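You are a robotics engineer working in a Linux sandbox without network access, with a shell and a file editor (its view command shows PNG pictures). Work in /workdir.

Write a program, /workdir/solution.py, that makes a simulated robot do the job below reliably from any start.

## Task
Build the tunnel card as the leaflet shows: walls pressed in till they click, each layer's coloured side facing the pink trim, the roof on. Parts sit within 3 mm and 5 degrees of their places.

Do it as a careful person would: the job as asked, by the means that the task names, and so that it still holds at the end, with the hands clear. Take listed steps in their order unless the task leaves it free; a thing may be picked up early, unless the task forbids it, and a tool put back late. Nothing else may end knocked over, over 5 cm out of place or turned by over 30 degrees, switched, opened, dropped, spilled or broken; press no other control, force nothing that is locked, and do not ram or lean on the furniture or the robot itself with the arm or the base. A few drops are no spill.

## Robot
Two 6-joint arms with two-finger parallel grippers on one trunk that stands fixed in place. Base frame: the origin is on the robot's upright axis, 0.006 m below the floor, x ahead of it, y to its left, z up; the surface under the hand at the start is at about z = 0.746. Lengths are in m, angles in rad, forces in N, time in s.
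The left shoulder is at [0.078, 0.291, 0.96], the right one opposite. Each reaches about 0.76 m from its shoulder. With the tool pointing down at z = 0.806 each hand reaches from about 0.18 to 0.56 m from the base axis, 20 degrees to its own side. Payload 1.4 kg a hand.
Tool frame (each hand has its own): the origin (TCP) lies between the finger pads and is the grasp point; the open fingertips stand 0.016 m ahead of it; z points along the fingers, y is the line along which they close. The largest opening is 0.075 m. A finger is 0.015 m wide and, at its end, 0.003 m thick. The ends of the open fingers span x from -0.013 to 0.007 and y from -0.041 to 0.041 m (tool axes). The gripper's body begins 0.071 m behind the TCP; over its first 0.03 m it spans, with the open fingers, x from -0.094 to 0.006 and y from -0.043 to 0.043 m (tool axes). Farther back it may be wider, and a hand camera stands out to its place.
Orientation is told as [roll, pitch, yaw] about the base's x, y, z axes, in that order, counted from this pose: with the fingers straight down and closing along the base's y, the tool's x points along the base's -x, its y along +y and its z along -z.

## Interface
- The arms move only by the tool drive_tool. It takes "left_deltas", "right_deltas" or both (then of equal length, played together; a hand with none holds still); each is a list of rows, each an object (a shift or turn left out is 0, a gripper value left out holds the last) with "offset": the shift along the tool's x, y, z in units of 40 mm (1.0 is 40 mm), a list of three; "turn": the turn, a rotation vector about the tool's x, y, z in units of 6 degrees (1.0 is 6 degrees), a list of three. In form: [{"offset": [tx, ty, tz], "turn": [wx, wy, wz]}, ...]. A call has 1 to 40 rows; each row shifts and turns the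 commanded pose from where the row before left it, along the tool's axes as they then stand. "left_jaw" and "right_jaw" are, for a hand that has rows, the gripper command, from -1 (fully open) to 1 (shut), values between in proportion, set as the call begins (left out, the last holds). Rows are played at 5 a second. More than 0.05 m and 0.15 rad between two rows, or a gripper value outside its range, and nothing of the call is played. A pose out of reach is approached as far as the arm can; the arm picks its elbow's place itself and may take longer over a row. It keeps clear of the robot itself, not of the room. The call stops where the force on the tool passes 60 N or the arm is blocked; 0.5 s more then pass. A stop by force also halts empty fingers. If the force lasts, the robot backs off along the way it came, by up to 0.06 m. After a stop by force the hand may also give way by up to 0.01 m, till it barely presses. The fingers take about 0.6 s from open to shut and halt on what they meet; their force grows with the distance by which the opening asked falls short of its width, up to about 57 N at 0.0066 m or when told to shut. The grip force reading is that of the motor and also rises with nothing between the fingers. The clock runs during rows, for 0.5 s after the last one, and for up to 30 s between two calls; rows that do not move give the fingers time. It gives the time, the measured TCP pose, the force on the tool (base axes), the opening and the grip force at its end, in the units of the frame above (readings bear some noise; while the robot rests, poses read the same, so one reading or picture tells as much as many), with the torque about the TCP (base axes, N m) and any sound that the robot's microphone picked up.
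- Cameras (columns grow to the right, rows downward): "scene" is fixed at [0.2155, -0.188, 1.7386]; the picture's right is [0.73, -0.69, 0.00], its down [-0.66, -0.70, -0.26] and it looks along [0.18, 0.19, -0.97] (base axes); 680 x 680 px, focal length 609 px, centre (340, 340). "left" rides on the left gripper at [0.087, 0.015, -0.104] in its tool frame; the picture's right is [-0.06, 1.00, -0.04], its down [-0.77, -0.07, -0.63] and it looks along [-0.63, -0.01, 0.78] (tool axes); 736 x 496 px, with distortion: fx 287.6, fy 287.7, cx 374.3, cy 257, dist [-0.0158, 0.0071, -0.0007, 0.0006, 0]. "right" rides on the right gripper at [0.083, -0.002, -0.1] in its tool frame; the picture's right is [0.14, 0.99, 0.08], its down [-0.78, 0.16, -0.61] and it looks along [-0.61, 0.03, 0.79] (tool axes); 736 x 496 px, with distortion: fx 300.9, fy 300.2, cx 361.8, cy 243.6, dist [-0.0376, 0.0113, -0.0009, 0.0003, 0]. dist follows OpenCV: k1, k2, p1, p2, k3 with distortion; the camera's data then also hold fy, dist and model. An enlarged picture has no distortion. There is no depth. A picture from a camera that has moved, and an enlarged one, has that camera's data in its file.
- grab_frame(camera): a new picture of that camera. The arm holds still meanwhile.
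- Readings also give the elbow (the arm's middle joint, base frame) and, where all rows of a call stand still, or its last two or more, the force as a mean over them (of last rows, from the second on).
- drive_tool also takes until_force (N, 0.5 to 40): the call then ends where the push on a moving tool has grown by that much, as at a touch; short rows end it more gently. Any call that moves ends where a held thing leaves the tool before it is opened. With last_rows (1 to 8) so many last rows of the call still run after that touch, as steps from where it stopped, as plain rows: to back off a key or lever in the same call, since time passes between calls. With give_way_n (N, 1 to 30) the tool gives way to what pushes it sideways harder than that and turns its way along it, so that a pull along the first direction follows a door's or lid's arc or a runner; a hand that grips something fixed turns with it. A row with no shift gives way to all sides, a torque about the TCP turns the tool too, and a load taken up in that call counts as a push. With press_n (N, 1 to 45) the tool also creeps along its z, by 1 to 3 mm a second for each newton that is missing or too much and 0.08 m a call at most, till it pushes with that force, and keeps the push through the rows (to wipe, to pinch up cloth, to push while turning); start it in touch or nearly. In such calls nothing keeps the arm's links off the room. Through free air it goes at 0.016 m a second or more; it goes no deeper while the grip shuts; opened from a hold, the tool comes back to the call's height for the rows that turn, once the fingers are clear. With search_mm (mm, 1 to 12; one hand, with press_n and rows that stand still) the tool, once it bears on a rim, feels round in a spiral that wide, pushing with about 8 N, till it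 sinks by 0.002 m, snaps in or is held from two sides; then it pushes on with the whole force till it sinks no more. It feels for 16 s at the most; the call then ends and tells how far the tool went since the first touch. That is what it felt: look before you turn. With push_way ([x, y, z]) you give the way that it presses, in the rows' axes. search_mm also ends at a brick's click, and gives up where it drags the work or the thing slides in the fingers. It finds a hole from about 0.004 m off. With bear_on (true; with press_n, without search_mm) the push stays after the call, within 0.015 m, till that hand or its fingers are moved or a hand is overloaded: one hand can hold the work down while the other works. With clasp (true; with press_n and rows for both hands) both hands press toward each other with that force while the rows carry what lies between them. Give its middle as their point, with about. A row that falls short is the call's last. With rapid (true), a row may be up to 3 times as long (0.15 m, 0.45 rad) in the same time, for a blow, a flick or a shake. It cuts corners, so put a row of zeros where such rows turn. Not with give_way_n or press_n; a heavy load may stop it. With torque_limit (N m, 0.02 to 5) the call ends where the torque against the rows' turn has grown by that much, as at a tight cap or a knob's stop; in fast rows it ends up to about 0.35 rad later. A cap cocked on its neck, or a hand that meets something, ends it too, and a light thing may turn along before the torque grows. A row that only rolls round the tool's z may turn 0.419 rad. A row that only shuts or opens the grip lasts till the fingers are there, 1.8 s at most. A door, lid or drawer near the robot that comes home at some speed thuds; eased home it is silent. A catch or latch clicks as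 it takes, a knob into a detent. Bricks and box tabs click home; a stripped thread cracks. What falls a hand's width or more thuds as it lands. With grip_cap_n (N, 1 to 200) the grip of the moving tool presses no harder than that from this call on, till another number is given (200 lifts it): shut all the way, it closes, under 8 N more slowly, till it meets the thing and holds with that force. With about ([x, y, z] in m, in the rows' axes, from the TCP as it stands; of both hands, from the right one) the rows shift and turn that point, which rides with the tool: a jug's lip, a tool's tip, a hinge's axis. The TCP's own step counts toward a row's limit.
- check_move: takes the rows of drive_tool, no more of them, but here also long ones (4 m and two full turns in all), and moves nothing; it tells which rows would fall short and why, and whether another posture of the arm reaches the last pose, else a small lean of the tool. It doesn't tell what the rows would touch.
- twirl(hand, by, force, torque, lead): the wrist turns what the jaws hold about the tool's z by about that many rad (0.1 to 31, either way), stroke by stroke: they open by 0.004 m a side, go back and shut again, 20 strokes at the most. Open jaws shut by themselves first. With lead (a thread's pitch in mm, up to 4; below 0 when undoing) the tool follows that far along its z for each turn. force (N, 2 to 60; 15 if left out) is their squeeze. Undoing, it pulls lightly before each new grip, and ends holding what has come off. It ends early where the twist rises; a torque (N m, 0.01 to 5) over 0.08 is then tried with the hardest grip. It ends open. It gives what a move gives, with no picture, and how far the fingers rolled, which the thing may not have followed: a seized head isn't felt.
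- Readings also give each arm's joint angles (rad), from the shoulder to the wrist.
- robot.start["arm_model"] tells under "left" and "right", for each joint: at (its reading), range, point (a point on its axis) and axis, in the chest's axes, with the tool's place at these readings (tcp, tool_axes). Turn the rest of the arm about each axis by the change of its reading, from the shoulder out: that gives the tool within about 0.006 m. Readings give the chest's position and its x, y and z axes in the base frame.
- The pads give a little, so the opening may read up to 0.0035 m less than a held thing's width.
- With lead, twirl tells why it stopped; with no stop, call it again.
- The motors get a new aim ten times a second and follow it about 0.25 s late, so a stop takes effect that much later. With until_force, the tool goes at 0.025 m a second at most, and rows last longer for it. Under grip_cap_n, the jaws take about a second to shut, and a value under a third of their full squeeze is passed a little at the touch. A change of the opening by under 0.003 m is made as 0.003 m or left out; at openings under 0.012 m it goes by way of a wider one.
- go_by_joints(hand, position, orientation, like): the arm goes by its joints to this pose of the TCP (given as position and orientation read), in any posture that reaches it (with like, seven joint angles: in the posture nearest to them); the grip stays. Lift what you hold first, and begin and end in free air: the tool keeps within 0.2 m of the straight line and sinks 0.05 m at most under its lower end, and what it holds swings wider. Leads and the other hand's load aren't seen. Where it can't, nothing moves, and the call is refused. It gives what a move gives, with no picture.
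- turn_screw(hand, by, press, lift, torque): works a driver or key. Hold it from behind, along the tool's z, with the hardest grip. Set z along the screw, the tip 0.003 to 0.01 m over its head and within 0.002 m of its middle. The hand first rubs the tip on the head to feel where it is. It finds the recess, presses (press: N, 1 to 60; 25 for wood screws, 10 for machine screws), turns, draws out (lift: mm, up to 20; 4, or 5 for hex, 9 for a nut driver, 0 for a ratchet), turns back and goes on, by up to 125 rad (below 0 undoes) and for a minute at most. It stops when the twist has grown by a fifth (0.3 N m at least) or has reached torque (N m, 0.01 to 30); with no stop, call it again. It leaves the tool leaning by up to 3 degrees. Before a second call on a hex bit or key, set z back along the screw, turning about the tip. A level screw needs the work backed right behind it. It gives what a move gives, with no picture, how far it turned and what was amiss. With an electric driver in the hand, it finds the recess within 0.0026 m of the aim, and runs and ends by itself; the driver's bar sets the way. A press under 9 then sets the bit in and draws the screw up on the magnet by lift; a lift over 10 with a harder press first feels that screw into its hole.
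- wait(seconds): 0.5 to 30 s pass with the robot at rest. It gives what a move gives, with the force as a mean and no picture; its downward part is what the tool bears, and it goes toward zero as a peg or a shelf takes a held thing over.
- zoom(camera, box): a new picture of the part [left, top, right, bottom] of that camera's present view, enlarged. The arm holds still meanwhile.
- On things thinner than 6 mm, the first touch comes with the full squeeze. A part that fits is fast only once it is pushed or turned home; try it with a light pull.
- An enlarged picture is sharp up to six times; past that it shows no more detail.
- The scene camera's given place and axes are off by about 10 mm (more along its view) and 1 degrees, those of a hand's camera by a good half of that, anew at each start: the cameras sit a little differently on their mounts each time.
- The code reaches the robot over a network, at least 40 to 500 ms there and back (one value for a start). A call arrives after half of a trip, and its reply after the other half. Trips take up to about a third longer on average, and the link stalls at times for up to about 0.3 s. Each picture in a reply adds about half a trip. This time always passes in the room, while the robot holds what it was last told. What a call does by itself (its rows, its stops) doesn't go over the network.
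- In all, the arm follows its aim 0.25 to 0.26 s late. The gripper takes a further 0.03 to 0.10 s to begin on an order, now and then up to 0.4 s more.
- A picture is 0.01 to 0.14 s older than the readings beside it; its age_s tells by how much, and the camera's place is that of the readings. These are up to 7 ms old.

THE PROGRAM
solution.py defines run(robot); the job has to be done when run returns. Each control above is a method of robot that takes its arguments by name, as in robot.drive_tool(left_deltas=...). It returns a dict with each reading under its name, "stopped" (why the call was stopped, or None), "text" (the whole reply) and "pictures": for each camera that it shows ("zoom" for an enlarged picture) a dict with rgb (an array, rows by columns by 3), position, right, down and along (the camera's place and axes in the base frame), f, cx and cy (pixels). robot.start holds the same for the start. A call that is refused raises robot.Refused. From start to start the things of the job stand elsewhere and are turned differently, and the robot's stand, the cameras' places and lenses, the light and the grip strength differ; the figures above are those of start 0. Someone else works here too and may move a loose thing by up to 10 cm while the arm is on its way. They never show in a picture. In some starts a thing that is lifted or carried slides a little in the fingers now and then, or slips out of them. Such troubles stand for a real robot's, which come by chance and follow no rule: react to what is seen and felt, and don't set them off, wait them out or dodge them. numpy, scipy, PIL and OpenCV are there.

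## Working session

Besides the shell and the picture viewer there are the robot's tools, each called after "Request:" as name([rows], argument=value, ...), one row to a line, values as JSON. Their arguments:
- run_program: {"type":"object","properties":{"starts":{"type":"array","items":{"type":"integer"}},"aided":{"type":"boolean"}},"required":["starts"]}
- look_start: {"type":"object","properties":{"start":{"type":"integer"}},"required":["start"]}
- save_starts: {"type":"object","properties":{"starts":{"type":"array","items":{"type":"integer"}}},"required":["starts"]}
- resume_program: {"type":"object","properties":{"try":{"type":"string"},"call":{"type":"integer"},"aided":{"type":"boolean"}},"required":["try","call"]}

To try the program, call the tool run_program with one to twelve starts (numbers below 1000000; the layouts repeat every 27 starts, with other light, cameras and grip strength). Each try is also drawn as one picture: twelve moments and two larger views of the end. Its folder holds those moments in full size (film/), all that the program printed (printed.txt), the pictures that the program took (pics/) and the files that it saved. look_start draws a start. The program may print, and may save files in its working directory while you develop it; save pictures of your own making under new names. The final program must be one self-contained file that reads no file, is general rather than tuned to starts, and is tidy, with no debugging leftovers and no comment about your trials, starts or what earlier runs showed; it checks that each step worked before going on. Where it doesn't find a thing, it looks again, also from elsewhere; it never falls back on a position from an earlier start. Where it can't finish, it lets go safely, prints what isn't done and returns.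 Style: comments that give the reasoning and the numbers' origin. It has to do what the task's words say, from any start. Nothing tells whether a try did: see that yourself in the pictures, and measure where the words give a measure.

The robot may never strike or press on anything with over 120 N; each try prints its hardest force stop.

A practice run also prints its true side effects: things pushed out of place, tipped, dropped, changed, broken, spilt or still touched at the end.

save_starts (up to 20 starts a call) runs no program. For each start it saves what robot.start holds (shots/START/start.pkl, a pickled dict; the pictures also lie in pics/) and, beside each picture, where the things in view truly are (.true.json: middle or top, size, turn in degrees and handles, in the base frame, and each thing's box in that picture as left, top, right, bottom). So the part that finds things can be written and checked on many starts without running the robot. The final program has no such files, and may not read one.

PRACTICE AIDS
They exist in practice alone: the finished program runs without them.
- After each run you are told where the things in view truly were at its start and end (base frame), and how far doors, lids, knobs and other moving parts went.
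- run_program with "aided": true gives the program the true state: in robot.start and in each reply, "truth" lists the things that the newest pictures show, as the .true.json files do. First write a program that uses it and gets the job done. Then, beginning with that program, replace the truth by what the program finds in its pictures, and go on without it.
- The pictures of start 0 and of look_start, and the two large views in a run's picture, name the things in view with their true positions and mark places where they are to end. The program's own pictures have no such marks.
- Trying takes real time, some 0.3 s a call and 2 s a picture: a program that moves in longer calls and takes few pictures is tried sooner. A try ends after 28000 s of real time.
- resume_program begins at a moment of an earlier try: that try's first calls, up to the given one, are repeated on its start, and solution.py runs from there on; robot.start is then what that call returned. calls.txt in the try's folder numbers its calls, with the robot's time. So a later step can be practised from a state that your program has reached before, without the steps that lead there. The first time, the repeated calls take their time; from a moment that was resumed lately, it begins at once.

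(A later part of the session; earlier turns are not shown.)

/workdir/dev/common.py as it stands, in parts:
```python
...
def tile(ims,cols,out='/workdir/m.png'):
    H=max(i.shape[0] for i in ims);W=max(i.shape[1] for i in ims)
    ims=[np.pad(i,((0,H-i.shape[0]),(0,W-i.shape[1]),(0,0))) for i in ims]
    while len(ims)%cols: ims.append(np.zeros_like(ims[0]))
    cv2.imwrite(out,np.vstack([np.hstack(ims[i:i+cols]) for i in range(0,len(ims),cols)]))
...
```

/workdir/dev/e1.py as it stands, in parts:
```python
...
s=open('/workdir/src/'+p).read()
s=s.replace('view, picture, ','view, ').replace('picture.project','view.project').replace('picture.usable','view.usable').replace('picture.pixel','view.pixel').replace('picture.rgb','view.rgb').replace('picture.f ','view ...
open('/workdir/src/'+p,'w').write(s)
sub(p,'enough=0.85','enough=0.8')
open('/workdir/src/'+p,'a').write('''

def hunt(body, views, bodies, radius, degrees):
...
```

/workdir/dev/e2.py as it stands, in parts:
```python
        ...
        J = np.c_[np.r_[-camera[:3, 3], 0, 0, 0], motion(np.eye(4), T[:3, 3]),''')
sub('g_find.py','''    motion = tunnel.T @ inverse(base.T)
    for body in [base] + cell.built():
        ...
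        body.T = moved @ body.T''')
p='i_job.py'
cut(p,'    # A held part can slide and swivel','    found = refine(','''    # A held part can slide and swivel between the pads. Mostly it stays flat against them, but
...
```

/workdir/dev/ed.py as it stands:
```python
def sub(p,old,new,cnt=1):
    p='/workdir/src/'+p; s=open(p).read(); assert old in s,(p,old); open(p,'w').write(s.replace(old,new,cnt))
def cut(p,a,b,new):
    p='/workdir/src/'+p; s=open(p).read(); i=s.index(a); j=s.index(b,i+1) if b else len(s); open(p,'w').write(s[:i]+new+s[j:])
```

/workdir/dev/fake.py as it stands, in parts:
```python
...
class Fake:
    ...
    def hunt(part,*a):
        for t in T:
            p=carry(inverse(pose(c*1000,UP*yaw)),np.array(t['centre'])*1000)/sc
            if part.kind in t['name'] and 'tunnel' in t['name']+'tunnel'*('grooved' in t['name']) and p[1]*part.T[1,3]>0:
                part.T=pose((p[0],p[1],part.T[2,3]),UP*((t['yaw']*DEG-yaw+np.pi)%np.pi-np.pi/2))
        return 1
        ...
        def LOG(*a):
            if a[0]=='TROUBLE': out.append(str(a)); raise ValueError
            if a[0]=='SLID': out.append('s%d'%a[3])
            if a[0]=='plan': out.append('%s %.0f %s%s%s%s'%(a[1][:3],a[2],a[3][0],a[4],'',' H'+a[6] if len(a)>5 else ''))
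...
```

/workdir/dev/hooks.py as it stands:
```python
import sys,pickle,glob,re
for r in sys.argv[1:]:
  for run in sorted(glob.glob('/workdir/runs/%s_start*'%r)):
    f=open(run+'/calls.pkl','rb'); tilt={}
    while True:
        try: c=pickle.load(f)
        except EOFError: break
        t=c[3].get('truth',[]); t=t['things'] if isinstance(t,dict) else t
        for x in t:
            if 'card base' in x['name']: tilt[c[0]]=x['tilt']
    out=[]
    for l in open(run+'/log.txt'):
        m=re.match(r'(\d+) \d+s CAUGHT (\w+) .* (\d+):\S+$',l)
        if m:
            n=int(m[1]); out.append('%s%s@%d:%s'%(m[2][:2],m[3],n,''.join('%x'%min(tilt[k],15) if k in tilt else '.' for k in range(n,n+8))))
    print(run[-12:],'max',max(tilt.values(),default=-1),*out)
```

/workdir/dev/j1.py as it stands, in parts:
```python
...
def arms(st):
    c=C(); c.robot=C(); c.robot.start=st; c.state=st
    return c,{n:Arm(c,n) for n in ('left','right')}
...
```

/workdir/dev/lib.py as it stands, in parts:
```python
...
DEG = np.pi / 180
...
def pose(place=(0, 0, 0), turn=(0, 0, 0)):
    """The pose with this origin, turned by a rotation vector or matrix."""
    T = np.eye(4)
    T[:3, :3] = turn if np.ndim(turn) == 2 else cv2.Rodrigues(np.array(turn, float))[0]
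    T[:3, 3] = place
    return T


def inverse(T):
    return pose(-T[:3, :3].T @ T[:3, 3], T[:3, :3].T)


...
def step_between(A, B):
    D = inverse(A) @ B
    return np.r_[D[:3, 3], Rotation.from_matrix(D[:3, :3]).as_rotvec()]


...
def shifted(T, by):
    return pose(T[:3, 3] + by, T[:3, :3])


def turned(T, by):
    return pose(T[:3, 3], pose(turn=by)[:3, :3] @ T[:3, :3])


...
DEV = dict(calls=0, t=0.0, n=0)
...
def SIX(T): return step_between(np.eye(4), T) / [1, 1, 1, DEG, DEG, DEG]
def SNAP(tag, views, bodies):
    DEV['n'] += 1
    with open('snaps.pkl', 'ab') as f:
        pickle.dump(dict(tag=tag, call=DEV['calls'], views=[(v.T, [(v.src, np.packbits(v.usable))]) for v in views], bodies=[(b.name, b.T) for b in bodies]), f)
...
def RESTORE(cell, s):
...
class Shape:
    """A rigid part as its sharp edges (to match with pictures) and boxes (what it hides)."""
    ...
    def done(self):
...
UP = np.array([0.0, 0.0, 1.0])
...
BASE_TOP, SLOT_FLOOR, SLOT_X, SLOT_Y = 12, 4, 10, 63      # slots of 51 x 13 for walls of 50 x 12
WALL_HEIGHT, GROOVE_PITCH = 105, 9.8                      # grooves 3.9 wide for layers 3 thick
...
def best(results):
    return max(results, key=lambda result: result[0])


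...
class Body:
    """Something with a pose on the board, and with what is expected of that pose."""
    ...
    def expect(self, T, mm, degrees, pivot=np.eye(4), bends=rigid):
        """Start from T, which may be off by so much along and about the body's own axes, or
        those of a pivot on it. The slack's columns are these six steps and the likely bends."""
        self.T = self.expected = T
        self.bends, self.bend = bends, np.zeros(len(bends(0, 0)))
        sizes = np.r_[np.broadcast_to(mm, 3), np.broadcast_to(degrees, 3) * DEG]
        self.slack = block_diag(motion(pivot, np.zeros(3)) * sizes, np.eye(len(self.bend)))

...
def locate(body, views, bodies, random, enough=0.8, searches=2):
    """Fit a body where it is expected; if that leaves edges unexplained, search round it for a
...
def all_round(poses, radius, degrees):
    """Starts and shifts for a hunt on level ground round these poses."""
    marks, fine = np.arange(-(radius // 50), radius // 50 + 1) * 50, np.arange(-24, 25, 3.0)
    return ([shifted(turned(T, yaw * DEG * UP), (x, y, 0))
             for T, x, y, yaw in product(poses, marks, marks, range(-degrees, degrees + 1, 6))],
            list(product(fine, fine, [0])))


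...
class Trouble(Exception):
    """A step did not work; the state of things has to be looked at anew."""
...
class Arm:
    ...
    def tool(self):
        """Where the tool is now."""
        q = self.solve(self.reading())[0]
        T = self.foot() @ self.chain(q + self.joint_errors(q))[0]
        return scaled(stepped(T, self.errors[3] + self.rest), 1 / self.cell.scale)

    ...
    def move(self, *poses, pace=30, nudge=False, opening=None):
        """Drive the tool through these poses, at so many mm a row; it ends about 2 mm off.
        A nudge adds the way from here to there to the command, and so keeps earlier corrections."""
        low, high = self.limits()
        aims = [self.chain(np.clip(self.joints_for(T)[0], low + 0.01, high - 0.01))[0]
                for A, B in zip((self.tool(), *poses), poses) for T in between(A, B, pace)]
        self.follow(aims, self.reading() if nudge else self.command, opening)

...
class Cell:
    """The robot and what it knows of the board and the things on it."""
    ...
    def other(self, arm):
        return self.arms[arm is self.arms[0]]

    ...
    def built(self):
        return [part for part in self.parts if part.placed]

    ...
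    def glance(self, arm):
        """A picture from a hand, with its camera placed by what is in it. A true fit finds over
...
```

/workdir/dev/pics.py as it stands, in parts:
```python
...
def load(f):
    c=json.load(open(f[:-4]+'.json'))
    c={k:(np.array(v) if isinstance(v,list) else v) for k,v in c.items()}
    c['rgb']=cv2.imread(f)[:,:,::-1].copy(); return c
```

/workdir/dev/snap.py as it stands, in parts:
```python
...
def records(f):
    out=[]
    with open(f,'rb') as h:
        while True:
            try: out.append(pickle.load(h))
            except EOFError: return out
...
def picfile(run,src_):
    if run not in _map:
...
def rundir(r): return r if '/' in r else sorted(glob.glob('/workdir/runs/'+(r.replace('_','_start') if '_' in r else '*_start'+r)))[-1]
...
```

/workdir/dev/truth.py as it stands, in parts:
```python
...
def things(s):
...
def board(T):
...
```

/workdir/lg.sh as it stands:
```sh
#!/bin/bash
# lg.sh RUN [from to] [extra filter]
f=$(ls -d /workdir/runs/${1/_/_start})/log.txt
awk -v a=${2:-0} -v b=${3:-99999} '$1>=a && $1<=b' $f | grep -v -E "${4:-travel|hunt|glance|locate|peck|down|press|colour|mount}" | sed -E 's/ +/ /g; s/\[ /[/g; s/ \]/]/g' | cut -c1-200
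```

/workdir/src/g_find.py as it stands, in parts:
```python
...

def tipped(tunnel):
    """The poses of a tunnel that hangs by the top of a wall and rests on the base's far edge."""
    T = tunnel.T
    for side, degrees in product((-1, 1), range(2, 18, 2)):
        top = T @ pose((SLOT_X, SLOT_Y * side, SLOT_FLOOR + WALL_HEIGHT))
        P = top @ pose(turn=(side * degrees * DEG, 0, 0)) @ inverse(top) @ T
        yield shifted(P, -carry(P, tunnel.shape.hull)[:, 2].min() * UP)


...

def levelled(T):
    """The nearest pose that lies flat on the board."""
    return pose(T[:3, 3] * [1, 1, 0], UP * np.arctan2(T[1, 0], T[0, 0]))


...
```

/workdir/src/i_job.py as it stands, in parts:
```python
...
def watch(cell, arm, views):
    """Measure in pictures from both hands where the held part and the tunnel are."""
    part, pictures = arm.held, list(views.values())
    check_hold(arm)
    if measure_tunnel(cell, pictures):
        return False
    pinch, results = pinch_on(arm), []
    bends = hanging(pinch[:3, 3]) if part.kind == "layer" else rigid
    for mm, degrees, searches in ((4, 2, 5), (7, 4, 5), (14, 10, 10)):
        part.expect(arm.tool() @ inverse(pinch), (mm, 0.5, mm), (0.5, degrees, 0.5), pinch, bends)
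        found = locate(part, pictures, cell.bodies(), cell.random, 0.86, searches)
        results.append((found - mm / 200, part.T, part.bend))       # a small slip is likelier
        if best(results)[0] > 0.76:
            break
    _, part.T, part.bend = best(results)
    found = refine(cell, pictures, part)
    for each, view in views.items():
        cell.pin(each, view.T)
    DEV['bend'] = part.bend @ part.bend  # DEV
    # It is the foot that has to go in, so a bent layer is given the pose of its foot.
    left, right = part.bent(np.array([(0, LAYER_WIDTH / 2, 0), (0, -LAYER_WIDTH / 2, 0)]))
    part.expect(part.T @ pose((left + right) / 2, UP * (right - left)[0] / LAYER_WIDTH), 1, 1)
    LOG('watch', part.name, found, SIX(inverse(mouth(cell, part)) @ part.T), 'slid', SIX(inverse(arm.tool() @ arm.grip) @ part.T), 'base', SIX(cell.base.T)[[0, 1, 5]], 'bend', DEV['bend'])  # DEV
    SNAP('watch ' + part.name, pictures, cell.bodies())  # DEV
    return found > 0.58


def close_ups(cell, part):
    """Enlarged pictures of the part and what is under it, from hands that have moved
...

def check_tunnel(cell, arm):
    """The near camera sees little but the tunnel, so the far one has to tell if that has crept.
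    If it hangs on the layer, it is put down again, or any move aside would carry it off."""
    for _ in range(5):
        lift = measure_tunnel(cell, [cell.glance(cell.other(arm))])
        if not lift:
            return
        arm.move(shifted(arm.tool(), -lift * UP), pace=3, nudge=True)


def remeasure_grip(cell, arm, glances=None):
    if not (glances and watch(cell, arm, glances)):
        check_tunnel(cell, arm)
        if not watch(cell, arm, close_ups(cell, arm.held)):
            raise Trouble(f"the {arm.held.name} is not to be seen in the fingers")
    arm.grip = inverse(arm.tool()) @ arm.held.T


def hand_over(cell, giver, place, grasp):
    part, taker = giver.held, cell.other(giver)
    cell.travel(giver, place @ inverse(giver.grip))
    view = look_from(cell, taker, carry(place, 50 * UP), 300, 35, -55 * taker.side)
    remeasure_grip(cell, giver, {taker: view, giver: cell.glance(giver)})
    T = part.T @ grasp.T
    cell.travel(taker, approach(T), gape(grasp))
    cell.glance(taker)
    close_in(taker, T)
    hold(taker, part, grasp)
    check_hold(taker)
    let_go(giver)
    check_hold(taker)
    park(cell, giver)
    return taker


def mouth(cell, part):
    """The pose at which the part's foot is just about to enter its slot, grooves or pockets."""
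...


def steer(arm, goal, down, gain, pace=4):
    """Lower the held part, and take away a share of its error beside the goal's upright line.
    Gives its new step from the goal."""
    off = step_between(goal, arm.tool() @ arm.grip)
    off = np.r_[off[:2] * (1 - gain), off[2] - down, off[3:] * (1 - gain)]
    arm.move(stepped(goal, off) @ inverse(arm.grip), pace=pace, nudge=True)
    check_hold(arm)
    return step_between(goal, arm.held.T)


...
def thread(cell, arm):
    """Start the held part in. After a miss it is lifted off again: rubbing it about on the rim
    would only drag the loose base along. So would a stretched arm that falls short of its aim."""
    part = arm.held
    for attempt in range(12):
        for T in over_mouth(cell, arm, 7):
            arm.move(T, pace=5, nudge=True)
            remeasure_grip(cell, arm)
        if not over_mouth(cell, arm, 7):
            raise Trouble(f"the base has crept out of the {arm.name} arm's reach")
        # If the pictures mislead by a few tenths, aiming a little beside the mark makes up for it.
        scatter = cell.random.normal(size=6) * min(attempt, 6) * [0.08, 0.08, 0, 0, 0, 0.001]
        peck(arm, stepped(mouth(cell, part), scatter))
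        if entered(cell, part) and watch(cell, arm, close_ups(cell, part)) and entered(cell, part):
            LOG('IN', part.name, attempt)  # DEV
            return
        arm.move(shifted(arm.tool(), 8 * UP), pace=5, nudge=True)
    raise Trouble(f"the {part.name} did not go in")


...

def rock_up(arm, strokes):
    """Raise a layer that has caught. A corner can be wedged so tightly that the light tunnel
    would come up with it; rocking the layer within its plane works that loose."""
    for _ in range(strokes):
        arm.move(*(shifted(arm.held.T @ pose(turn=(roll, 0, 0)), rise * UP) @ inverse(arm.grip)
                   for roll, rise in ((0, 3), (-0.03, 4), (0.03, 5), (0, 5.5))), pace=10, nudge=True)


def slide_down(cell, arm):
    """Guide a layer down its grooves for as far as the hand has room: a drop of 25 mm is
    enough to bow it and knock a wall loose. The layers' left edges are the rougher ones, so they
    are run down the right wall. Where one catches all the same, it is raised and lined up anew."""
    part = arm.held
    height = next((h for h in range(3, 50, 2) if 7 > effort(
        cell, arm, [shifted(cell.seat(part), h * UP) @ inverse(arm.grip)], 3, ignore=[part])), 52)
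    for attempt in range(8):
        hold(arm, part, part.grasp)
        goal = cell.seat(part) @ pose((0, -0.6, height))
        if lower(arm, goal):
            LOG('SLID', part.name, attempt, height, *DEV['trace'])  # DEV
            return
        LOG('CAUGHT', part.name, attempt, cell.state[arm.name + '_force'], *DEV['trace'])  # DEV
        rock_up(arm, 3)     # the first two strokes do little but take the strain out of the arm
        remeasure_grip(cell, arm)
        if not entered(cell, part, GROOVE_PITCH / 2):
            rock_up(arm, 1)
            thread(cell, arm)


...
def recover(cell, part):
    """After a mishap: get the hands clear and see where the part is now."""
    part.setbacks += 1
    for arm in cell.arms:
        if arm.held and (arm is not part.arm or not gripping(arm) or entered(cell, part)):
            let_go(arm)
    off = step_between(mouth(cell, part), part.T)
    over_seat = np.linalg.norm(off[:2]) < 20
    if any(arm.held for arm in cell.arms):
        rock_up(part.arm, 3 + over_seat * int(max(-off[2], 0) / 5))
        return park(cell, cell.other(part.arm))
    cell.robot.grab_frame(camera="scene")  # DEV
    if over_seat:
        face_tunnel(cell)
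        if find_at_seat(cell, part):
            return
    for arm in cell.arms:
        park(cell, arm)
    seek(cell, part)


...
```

Request:
resume_program(try="runs/093_start124", call=247, aided=true)

```text
start 124: the program ran to its end; ended at 464 s after 4 calls; force stops 0; side effects: tunnel hill is still touched; picture: runs/096_start124/film.png
truly, at the start (base frame, m): orange sky layer middle [0.435, -0.304, 0.802], turned -95.0 degrees; purple hill layer middle [0.631, 0.058, 0.794], turned -95.0 degrees; teal tree layer middle [0.459, 0.072, 0.797], turned -95.0 degrees; pink tulip layer middle [0.517, -0.31, 0.8], turned -95.0 degrees; cream window layer middle [0.541, 0.065, 0.802], turned -95.0 degrees; tunnel card roof middle [0.602, -0.372, 0.771], turned 105.0 degrees; white grooved wall middle [0.572, 0.187, 0.809], turned 85.0 degrees; white grooved wall middle [0.463, -0.43, 0.809], turned 85.0 degrees; beech feed block middle [0.492, 0.633, 0.776], turned -114.0 degrees
truly, at the end (base frame, m): orange sky layer middle [0.523, -0.127, 0.822], turned -101.0 degrees; purple hill layer middle [0.511, -0.119, 0.911], turned -95.0 degrees; teal tree layer middle [0.426, 0.069, 0.797], turned -92.0 degrees; pink tulip layer middle [0.507, -0.31, 0.8], turned -92.0 degrees; cream window layer middle [0.51, 0.066, 0.802], turned -92.0 degrees; tunnel card roof middle [0.595, -0.367, 0.771], turned 108.0 degrees; white grooved wall middle [0.516, -0.062, 0.815], turned 79.0 degrees; white grooved wall middle [0.493, -0.184, 0.828], turned 79.0 degrees; tunnel card base middle [0.495, -0.127, 0.772], turned -101.0 degrees; blue project board middle [0.507, -0.122, 0.762], turned -92.0 degrees; tunnel card leaflet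 middle [0.799, -0.208, 0.882], turned -96.0 degrees
out
in trial
    print('out'); rock_up(arm, 1); thread(cell, arm)
                                   ~~~~~~^^^^^^^^^^^
  File "solution.py", line 1708, in thread
    raise Trouble(f"the base has crept out of the {arm.name} arm's reach")
<run_path>.Trouble: the base has crept out of the left arm's reach
```

```bash
cd /workdir; ./lg.sh 096_124 0 999 'hunt|locate|travel|glance|by parts|peck' | cut -c1-200; cd dev; python3 hooks.py 096
```

```text
248 0s TIPPED? 0.5 0.053 [-11.79 4.66 4.81 0.77 -1.38 -6.69]
250 0s watch purple layer 0.666 [-3.82 4.57 1.4 0.38 0.24 3.44] slid [-5.43 2.64 -1.82 0.32 -0.01 1.12] base [-11.2 3.06 -7.31] bend 4.477
251 464s Traceback (most recent call last):
096_start124 max 6
```

```bash
cd /workdir; ./lg.sh 096_124 0 999 'travel' | cut -c1-200; cd dev; cat snap.py replay.py; python3 - <<'E'
import pickle
f=open('/workdir/runs/093_start124/calls.pkl','rb')
while True:
    try: c=pickle.load(f)
    except EOFError: break
    if c[0] in (243,244,245,246,247,248):
        t=c[3]['truth']; t=t['things'] if isinstance(t,dict) else t
        print(c[0],[(x['name'][:16],[round(v*1000) for v in x['centre']],x['yaw'],x['tilt']) for x in t if any(k in x['name'] for k in('base','wall','purple','orange'))])
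E
python3 snap.py 096_124 0
```

```text
248 0s glance right 0.899 [0.62 -0.23 -0.03 -0.07 -0.04 -0.06] 0.999
248 0s locate tunnel [0.42 0.5 0.5] [-10.94 3.47 0.01 0.01 0.01 -6.99] [-3.73 1.88 0.01 0.01 0.02 -3.13]
248 0s hunt tunnel 0.443 0.537 [-11.1 5.2 4.88 -1.65 -0.59 -6.19]
248 0s hunt tunnel 0.438 0.455 [-16.66 -1.68 4.86 -3.17 -0.24 -2.68]
248 0s hunt tunnel 0.413 0.454 [-17.87 -3.51 6.98 -5.12 0.87 -2.69]
248 0s hunt tunnel 0.393 0.554 [-11.79 4.66 4.81 0.77 -1.38 -6.69]
248 0s hunt tunnel 0.378 0.409 [-16.21 -3.33 9.49 -7.82 0.15 -3.27]
248 0s TIPPED? 0.5 0.053 [-11.79 4.66 4.81 0.77 -1.38 -6.69]
250 0s by parts [0.62 0.62 0.63 0.63 0.63 0.63 0.63 0.63]
250 0s by parts [0.43 0.43 0.44 0.45 0.46 0.46 0.46 0.47]
250 0s locate tunnel [0.33 0.31 0.35] [-11.33 5.42 0.03 -0.07 -0.02 -8.21] [-0.62 1.89 0.03 -0.07 -0.03 -1.22]
250 0s locate purple layer [0.31 0.67 0.65 0.64 0.67 0.67] [10.91 5.41 110.41 0.37 0.21 -4.8] [-0.26 4.01 -1.64 0.15 -0. -0.12]
250 0s locate purple layer [0.3 0.55 0.64 0.64 0.64 0.66] [10.93 5.45 110.4 0.39 0.2 -4.79] [-0.24 4.05 -1.65 0.16 -0. -0.12]
250 0s locate purple layer [0.3 0.64 0.65 0.66 0.64 0.64 0.64 0.66 0.67 0.66 0.66] [10.91 5.41 110.4 0.37 0.21 -4.79] [-0.25 4.01 -1.65 0.14 -0. -0.12]
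250 0s watch purple layer 0.666 [-3.82 4.57 1.4 0.38 0.24 3.44] slid [-5.43 2.64 -1.82 0.32 -0.01 1.12] base [-11.2 3.06 -7.31] bend 4.477
251 464s Traceback (most recent call last):
# snap.py RUN [index|tag ...] [-k picture] : overlays of snapshots
import sys; sys.path.insert(0,'/workdir/dev')
from common import *
import subprocess
subprocess.run(['python3','/workdir/build.py','lib'])
import lib; g=vars(lib)
def records(f):
    out=[]
    with open(f,'rb') as h:
        while True:
            try: out.append(pickle.load(h))
            except EOFError: return out
_sh={}
def shape(n):
    if n not in _sh:
        _sh[n]=lib.board_shape() if n=='board' else lib.base_shape() if n=='base' else lib.wall_shape() if 'wall' in n else lib.roof_shape() if 'roof' in n else lib.layer_shape(None if 'orange' in n else 'oval' if 'cream' in n else 'frame')
    return _sh[n]
_map={}
def picfile(run,src_):
    if run not in _map:
        calls=[c[0] for c in records(run+'/calls.pkl') if c[1] in ('grab_frame','zoom')]
        files=sorted(glob.glob(run+'/pics/*.png'),key=lambda f:int(f.split('/')[-1].split('_')[0]))
        _map[run]=dict(zip(calls[::-1],files[::-1]))
    return _map[run][int(src_.split('_')[0])]
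def restore(run,s):
    views=[]
    for T,pics in s['views']:
        src_,us=pics[-1]
        p=lib.View(T,load(picfile(run,src_))); p.src=src_; p.usable=np.unpackbits(us)[:p.usable.size].reshape(p.usable.shape); views.append(p)
    return views,[lib.Body(T,shape(n),n) for n,T in s['bodies']]
def rundir(r): return r if '/' in r else sorted(glob.glob('/workdir/runs/'+(r.replace('_','_start') if '_' in r else '*_start'+r)))[-1]
if __name__=='__main__':
    import argparse
    ap=argparse.ArgumentParser(); ap.add_argument('run'); ap.add_argument('idx',nargs='*',type=int); ap.add_argument('-k',type=int,default=-1); ap.add_argument('-s',type=float,default=1); ap.add_argument('-c',type=int,default=2); ap.add_argument('-v',type=int,nargs='*'); ap.add_argument('-raw',action='store_true')
    a=ap.parse_args(); run=rundir(a.run); S=records(run+'/snaps.pkl')
    if not a.idx: print([(i,s['tag'],s['call']) for i,s in enumerate(S)]); sys.exit()
    ims=[]
    for i in a.idx:
        views,bodies=restore(run,S[i])
        for j,v in enumerate(views):
            if a.v and j not in a.v: continue
            im=overlay(g,v,[] if a.raw else bodies,a.k,a.s*736/v.size[0]); cv2.putText(im,f"{i} {S[i]['tag']} {v.src}",(5,15),0,0.5,(0,255,255),1); ims.append(im)
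    tile(ims,min(a.c,len(ims)))
# replay.py RUN : rerun the run's own program offline on its recorded replies, writing states.pkl (for old runs)
from snap import *
import truth,os
run=rundir(sys.argv[1]); C=records(run+'/calls.pkl'); n=int(sys.argv[1].split('_')[1]); st=truth.start(n)
os.makedirs('/tmp/rp',exist_ok=True); os.chdir('/tmp/rp'); G={}; exec(open(run+'/solution.py').read(),G); out=open(run+'/states.pkl','wb')
class R:
    start=st; i=0
    def __getattr__(s,name):
        def call(**k):
            pickle.dump((s.i,lib.STATE(cell)),out); out.flush()
            c=C[s.i]; s.i+=1; assert c[1]==name,(s.i,name); o=dict(c[3])
            if name in('zoom','grab_frame'): o['pictures']={'zoom' if name=='zoom' else k['camera']:load(picfile(run,'%d_'%c[0]))}
            return o
        return call
cell=G['Cell'](R()); G['build'](cell)
243 [('orange sky layer', [526, -123, 813], -97.0, 0), ('purple hill laye', [515, -123, 895], -95.0, 0), ('white grooved wa', [515, -59, 813], 82.0, 0), ('white grooved wa', [499, -183, 813], 83.0, 0), ('tunnel card base', [499, -120, 763], -97.0, 0)]
244 [('orange sky layer', [526, -123, 813], -97.0, 0), ('purple hill laye', [519, -123, 895], -96.0, 5), ('white grooved wa', [515, -59, 813], 82.0, 0), ('white grooved wa', [499, -183, 813], 83.0, 0), ('tunnel card base', [499, -120, 763], -97.0, 0)]
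245 [('orange sky layer', [526, -122, 814], -97.0, 0), ('purple hill laye', [516, -121, 896], -96.0, 1), ('white grooved wa', [515, -58, 813], 82.0, 0), ('white grooved wa', [499, -182, 813], 83.0, 0), ('tunnel card base', [499, -119, 763], -97.0, 0)]
246 [('orange sky layer', [525, -123, 817], -98.0, 3), ('purple hill laye', [516, -120, 903], -95.0, 5), ('white grooved wa', [515, -59, 814], 81.0, 3), ('white grooved wa', [497, -182, 820], 82.0, 3), ('tunnel card base', [498, -122, 767], -98.0, 3)]
247 [('orange sky layer', [524, -125, 819], -100.0, 4), ('purple hill laye', [512, -120, 906], -95.0, 3), ('white grooved wa', [515, -61, 814], 80.0, 4), ('white grooved wa', [494, -183, 823], 80.0, 4), ('tunnel card base', [496, -124, 769], -100.0, 4)]
248 [('orange sky layer', [523, -127, 822], -101.0, 7), ('purple hill laye', [510, -119, 912], -95.0, 2), ('white grooved wa', [516, -62, 815], 79.0, 7), ('white grooved wa', [492, -184, 829], 79.0, 7), ('tunnel card base', [495, -127, 772], -101.0, 7)]
```

View /workdir/m.png

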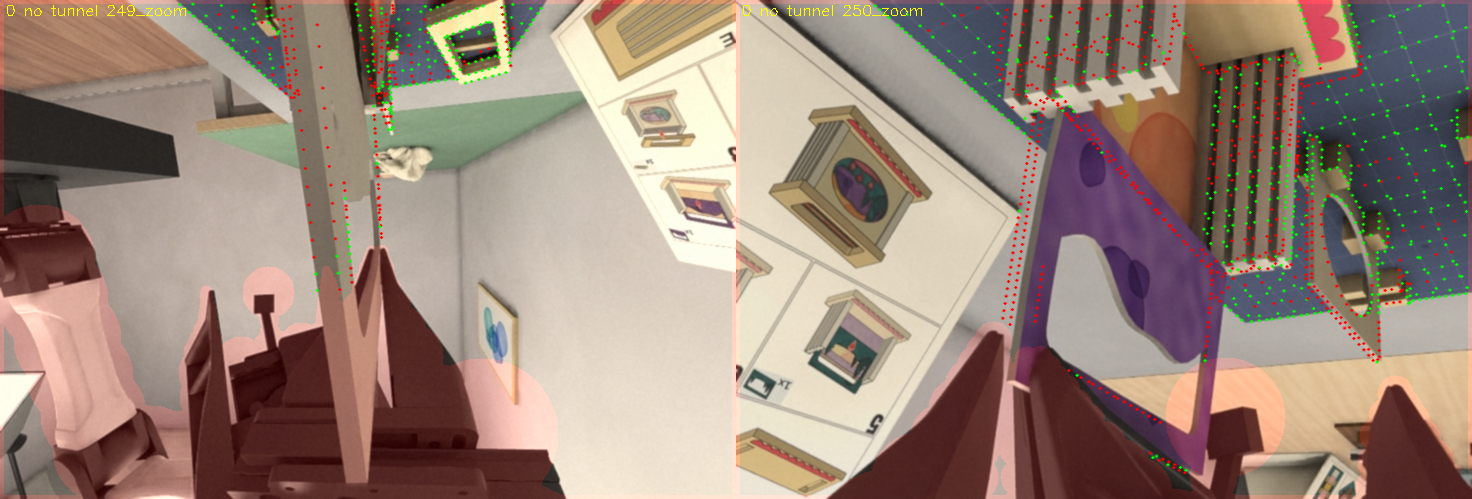

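```bash
cd /workdir/dev; cat > e.py <<'E'
from ed import *
cut('g_find.py','def tipped','def levelled','''def find_tipped(cell, tunnel, views, bodies):
    """Fit the tunnel as hanging by the top of a wall, with the base's far edge on the board.
    Gives the share of edges found, and the pose that it will take when it is let down."""
    results, level = [(0, tunnel.T)], tunnel.T
    for side, degrees in product((-1, 1), (2, 5, 8, 11)):
        top = pose((SLOT_X, SLOT_Y * side, SLOT_FLOOR + WALL_HEIGHT))
        edge = pose((0, -tunnel.shape.high[1] * side, 0))
        tunnel.expect(level @ turned(edge, (side * degrees * DEG, 0, 0)) @ inverse(edge),
                      (3, 5, 0.3), (1.5, 0.5, 2), edge)
        found = locate(tunnel, views, bodies, cell.random, 0.8, 3)
        sway = ((tunnel.T - levelled(tunnel.T)) @ top)[:3, 3]
        if sway[2] > 2:
            results.append((found, shifted(levelled(tunnel.T), sway * [1, 1, 0])))
    return best(results)


def measure_tunnel(cell, views):
    """Find where the base has crept or been pushed to, with all that is built on it.
    Tells whether it stands flat; it may have come up with a layer that was raised."""
    base, shape = cell.base, Shape()
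    shape.edges, shape.boxes = list(base.shape.edges), list(base.shape.boxes)
    for part in cell.built():
        place = np.tile(part.place[:3, 3], 2)
        shape.boxes += list(part.shape.boxes + place)
        if part.kind == "wall":
            shape.edges += list(part.shape.edges + np.r_[place, np.zeros(8)])
    tunnel = Body(base.T, shape.done(), "tunnel")
    bodies = [cell.board, tunnel] + [part for part in cell.parts if not part.placed]
    tunnel.expect(levelled(base.T), (2, 2, 0.2), (0.1, 0.1, 1))
    results = [(locate(tunnel, views, bodies, cell.random, 0.72), tunnel.T, True)]
    # In close-ups one wall would pass for the other, so only whole pictures are searched.
    if any(view.sure for view in views):
        if results[0][0] < 0.72 and any(arm.held and arm.held.kind == "layer" for arm in cell.arms):
            found, T = find_tipped(cell, tunnel, views, bodies)
            results.append((found - 0.1, T, False))
            LOG('TIPPED?', results[0][0], found, SIX(T))  # DEV
        if best(results)[0] < 0.5:
            SNAP('no tunnel', views, cell.bodies())  # DEV
            found = hunt(tunnel, views, bodies, *all_round([levelled(base.T)], 100, 30))
            results.append((found, tunnel.T, True))
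        if best(results)[0] < 0.5:
            raise Trouble("the base is not to be seen")
    _, T, flat = best([(0.5, base.T, True)] + results)
    moved = T @ inverse(base.T)
    for body in [base] + cell.built():
        body.T = moved @ body.T
    return flat


''')
sub('i_job.py','    if measure_tunnel(cell, pictures):','    if not measure_tunnel(cell, pictures):')
cut('i_job.py','def check_tunnel','def hand_over','''def remeasure_grip(cell, arm, glances=None):
    if not (glances and watch(cell, arm, glances)):
        # The near camera sees little but the tunnel, so the far one tells first if that has crept.
        # If it hangs on the layer, no more can be measured till both have been lowered again.
        flat = measure_tunnel(cell, [cell.glance(cell.other(arm))])
        if flat and not watch(cell, arm, close_ups(cell, arm.held)):
            raise Trouble(f"the {arm.held.name} is not to be seen in the fingers")
    arm.grip = inverse(arm.tool()) @ arm.held.T


''')
E
python3 e.py; cat > tip.py <<'E'
from fake import *
import importlib; lib=importlib.reload(lib)
def at(r,call):
    run=rundir(r); C={c[0]:c for c in records(run+'/calls.pkl')}; S=dict(records(run+'/states.pkl'))
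    while C[call][1]!='grab_frame': call+=1
    pics={c:load(run+'/pics/000_%s.png'%c) for c in ('left','right')}
    last=max(k for k in C if k<call and C[k][1]=='drive_tool')
    class R:
        start=dict(C[last][3],pictures=pics,arm_model=truth.start(0)['arm_model'])
        def grab_frame(s,camera): return dict(pictures={camera:load(picfile(run,'%d_'%call))})
    cell=lib.Cell(R()); lib.RESTORE(cell,S[call]); t=C[last][3]['truth']; t=t['things'] if isinstance(t,dict) else t
    return cell,cell.arms[C[call][2]['camera']=='right'],{x['name']:x for x in t}
if __name__=='__main__':
  lib.SNAP=lambda *a:None; lib.LOG=lambda *a:print('  ',*a) if a[0]=='TIPPED?' else None
  for r,call in (('093_124',249),('093_124',256),('093_151',254),('093_151',731),('081_145',197),('081_148',218),('081_149',231),('081_149',245),('081_152',240),('092_172',237),('092_172',279)):
    cell,arm,t=at(r,call); t0=time.time(); flat=lib.measure_tunnel(cell,[cell.glance(arm)]); b=t.get('tunnel card base',{})
    print(r,call,flat,lib.SIX(cell.base.T)[[0,1,5]],b.get('tilt'),b.get('yaw',0)-t.get('blue project board',{}).get('yaw',0),'%.0fs'%(time.time()-t0))
E
OMP_NUM_THREADS=1 python3 tip.py
```

```text
   TIPPED? 0.5062775910911531 0.834209903206943 [-11.92   3.96   0.     0.     0.    -8.61]
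093_124 249 False [-11.92   3.96  -8.61] 6 -8.0 3s
   TIPPED? 0.5825456089859012 0.8318336322545867 [-17.89   8.9    0.     0.     0.   -12.66]
093_124 256 False [-17.89   8.9  -12.66] 4 -12.0 2s
   TIPPED? 0.5008399940356351 0.8392554578192024 [-2.14 -2.37  0.    0.    0.   -4.49]
093_151 254 False [-2.14 -2.37 -4.49] 6 -5.0 2s
   TIPPED? 0.5257091312887067 0.8591403431993528 [-20.34   1.33   0.     0.     0.    -6.63]
093_151 731 False [-20.34   1.33  -6.63] 6 -7.0 2s
   TIPPED? 0.5951129285019603 0.8896310119021048 [-3.62  3.6   0.    0.    0.   -4.04]
081_145 197 False [-3.62  3.6  -4.04] 4 -4.0 2s
   TIPPED? 0.5586428576257282 0.8969615826820767 [-1.37  1.61  0.    0.    0.   -2.54]
081_148 218 False [-1.37  1.61 -2.54] 6 -3.0 2s
   TIPPED? 0.6821715482723937 0.8911371690690709 [-3.75  1.86  0.    0.    0.    1.8 ]
081_149 231 False [-3.75  1.86  1.8 ] 3 2.0 2s
081_149 245 True [-1.55  3.72  0.77] 1 1.0 0s
   TIPPED? 0.6286588174122102 0.8861155110605334 [ 0.73 -0.52  0.    0.    0.   -2.52]
081_152 240 False [ 0.73 -0.52 -2.52] 5 -3.0 2s
   TIPPED? 0.5590077013089448 0.9168704341533963 [-4.33  3.24  0.    0.    0.   -2.16]
092_172 237 False [-4.33  3.24 -2.16] 5 -2.0 3s
   TIPPED? 0.5905133933941201 0.9126185846875149 [-2.09 -4.11  0.    0.    0.   -2.75]
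092_172 279 False [-2.09 -4.11 -2.75] 4 -3.0 2s
```

```bash
cd /workdir/dev; cat > e.py <<'E'
from ed import *
cut('i_job.py','def rock_up','def slide_down','''def rock_up(arm, rise):
    """Raise a part that has caught, rocking it within its plane to work its corners loose.
    The first strokes do little but take the strain out of the arm."""
    part = arm.held
    goal = part.T[2, 3] + rise
    for _ in range(int(rise / 3) + 6):
        if part.T[2, 3] < goal:
            stroke = [shifted(part.T @ pose(turn=(roll, 0, 0)), up * UP) @ inverse(arm.grip)
                      for roll, up in ((0, 1.5), (-0.03, 2), (0.03, 2.5), (0, 3))]
            arm.move(*stroke, pace=10, nudge=True)
            LOG('  rock', part.T[2, 3] - 12)  # DEV


''')
sub('i_job.py','''        rock_up(arm, 3)     # the first two strokes do little but take the strain out of the arm
''','''        # A corner can stick so that the light tunnel comes up too. That does no harm as long as
        # the other corner stays in its groove, so the layer is raised but little.
        rock_up(arm, np.clip(depth(cell, part) - 5, 2, 5))
''')
sub('i_job.py','rock_up(arm, 1)','rock_up(arm, 3)')
sub('i_job.py','for attempt in range(8):\n        hold','for attempt in range(12):\n        hold')
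sub('i_job.py','''def steer(''','''def depth(cell, part):
    return -step_between(mouth(cell, part), part.T)[2]


def steer(''')
sub('i_job.py','''    off = step_between(mouth(cell, part), part.T)
    over_seat = np.linalg.norm(off[:2]) < 20
''','''    over_seat = np.linalg.norm(step_between(mouth(cell, part), part.T)[:2]) < 20
''')
sub('i_job.py','rock_up(part.arm, 3 + over_seat * int(max(-off[2], 0) / 5))','rock_up(part.arm, 8 + over_seat * depth(cell, part))')
E
python3 e.py; cd ..; python3 build.py dev; python3 build.py lib; cd dev; OMP_NUM_THREADS=1 python3 fake.py 16 18 20 14 26 | cut -c1-300
```

```text
The tunnel card is built.
16 13s 346 lef 7 l(-2 t45); rig 4 r(-2 t15); ora 7 r(0 87|t38 L flip); s27; pur 13 r(-51 87|t66 R); pur 7 l(0 87|t66 L); s7; tea 5 r(0 87|t42 R); s5; pin 6 r(0 87|t14 L flip); s9; cre 6 l(0 87|t58 L); s7; roo 8 r(-20 13|t24 R)
The tunnel card is built.
18 16s 360 lef 4 l(-2 t15); rig 6 r(-2 t35); ora 5 l(0 87|t58 L); s3; pur 6 l(0 87|t50 L); s9; tea 4 l(0 87|t42 L); s9; pin 8 r(0 87|t66 R); s9; cre 4 l(0 87|t34 L); s9; roo 17 r(-13 -62 18|t40); roo 16 r(-8 -62 18|t24) H(20 11|t48 L)
The tunnel card is built.
20 12s 313 lef 5 l(-2 t25); rig 4 r(-2 t10); ora 6 r(0 87|t30 L flip); s19; pur 6 l(0 87|t58 L); s27; tea 5 r(0 87|t50 R); s7; pin 5 r(0 87|t22 L flip); s13; cre 5 l(0 87|t50 L); s7; roo 18 r(-13 -62 18|t40); roo 8 r(0 13|t24 R)
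The tunnel card is built.
14 14s 309 lef 6 l(-2 t35); rig 4 r(-2 t15); ora 7 r(0 87|t38 L flip); s27; pur 7 l(0 87|t58 L); s29; tea 5 r(0 87|t50 R); s15; pin 5 r(0 87|t22 L flip); s15; cre 5 l(0 87|t58 L); s9; roo 9 r(-60 13|t0 L)
The tunnel card is built.
26 10s 302 lef 4 l(-2 t10); rig 6 r(-2 t30); ora 5 l(0 87|t50 L); s3; pur 8 l(0 87|t42 L); s9; tea 5 l(0 87|t42 L); s9; pin 6 r(0 87|t66 R); s9; cre 4 l(0 87|t34 L); s9; roo 9 r(-40 11|t48 R)
```

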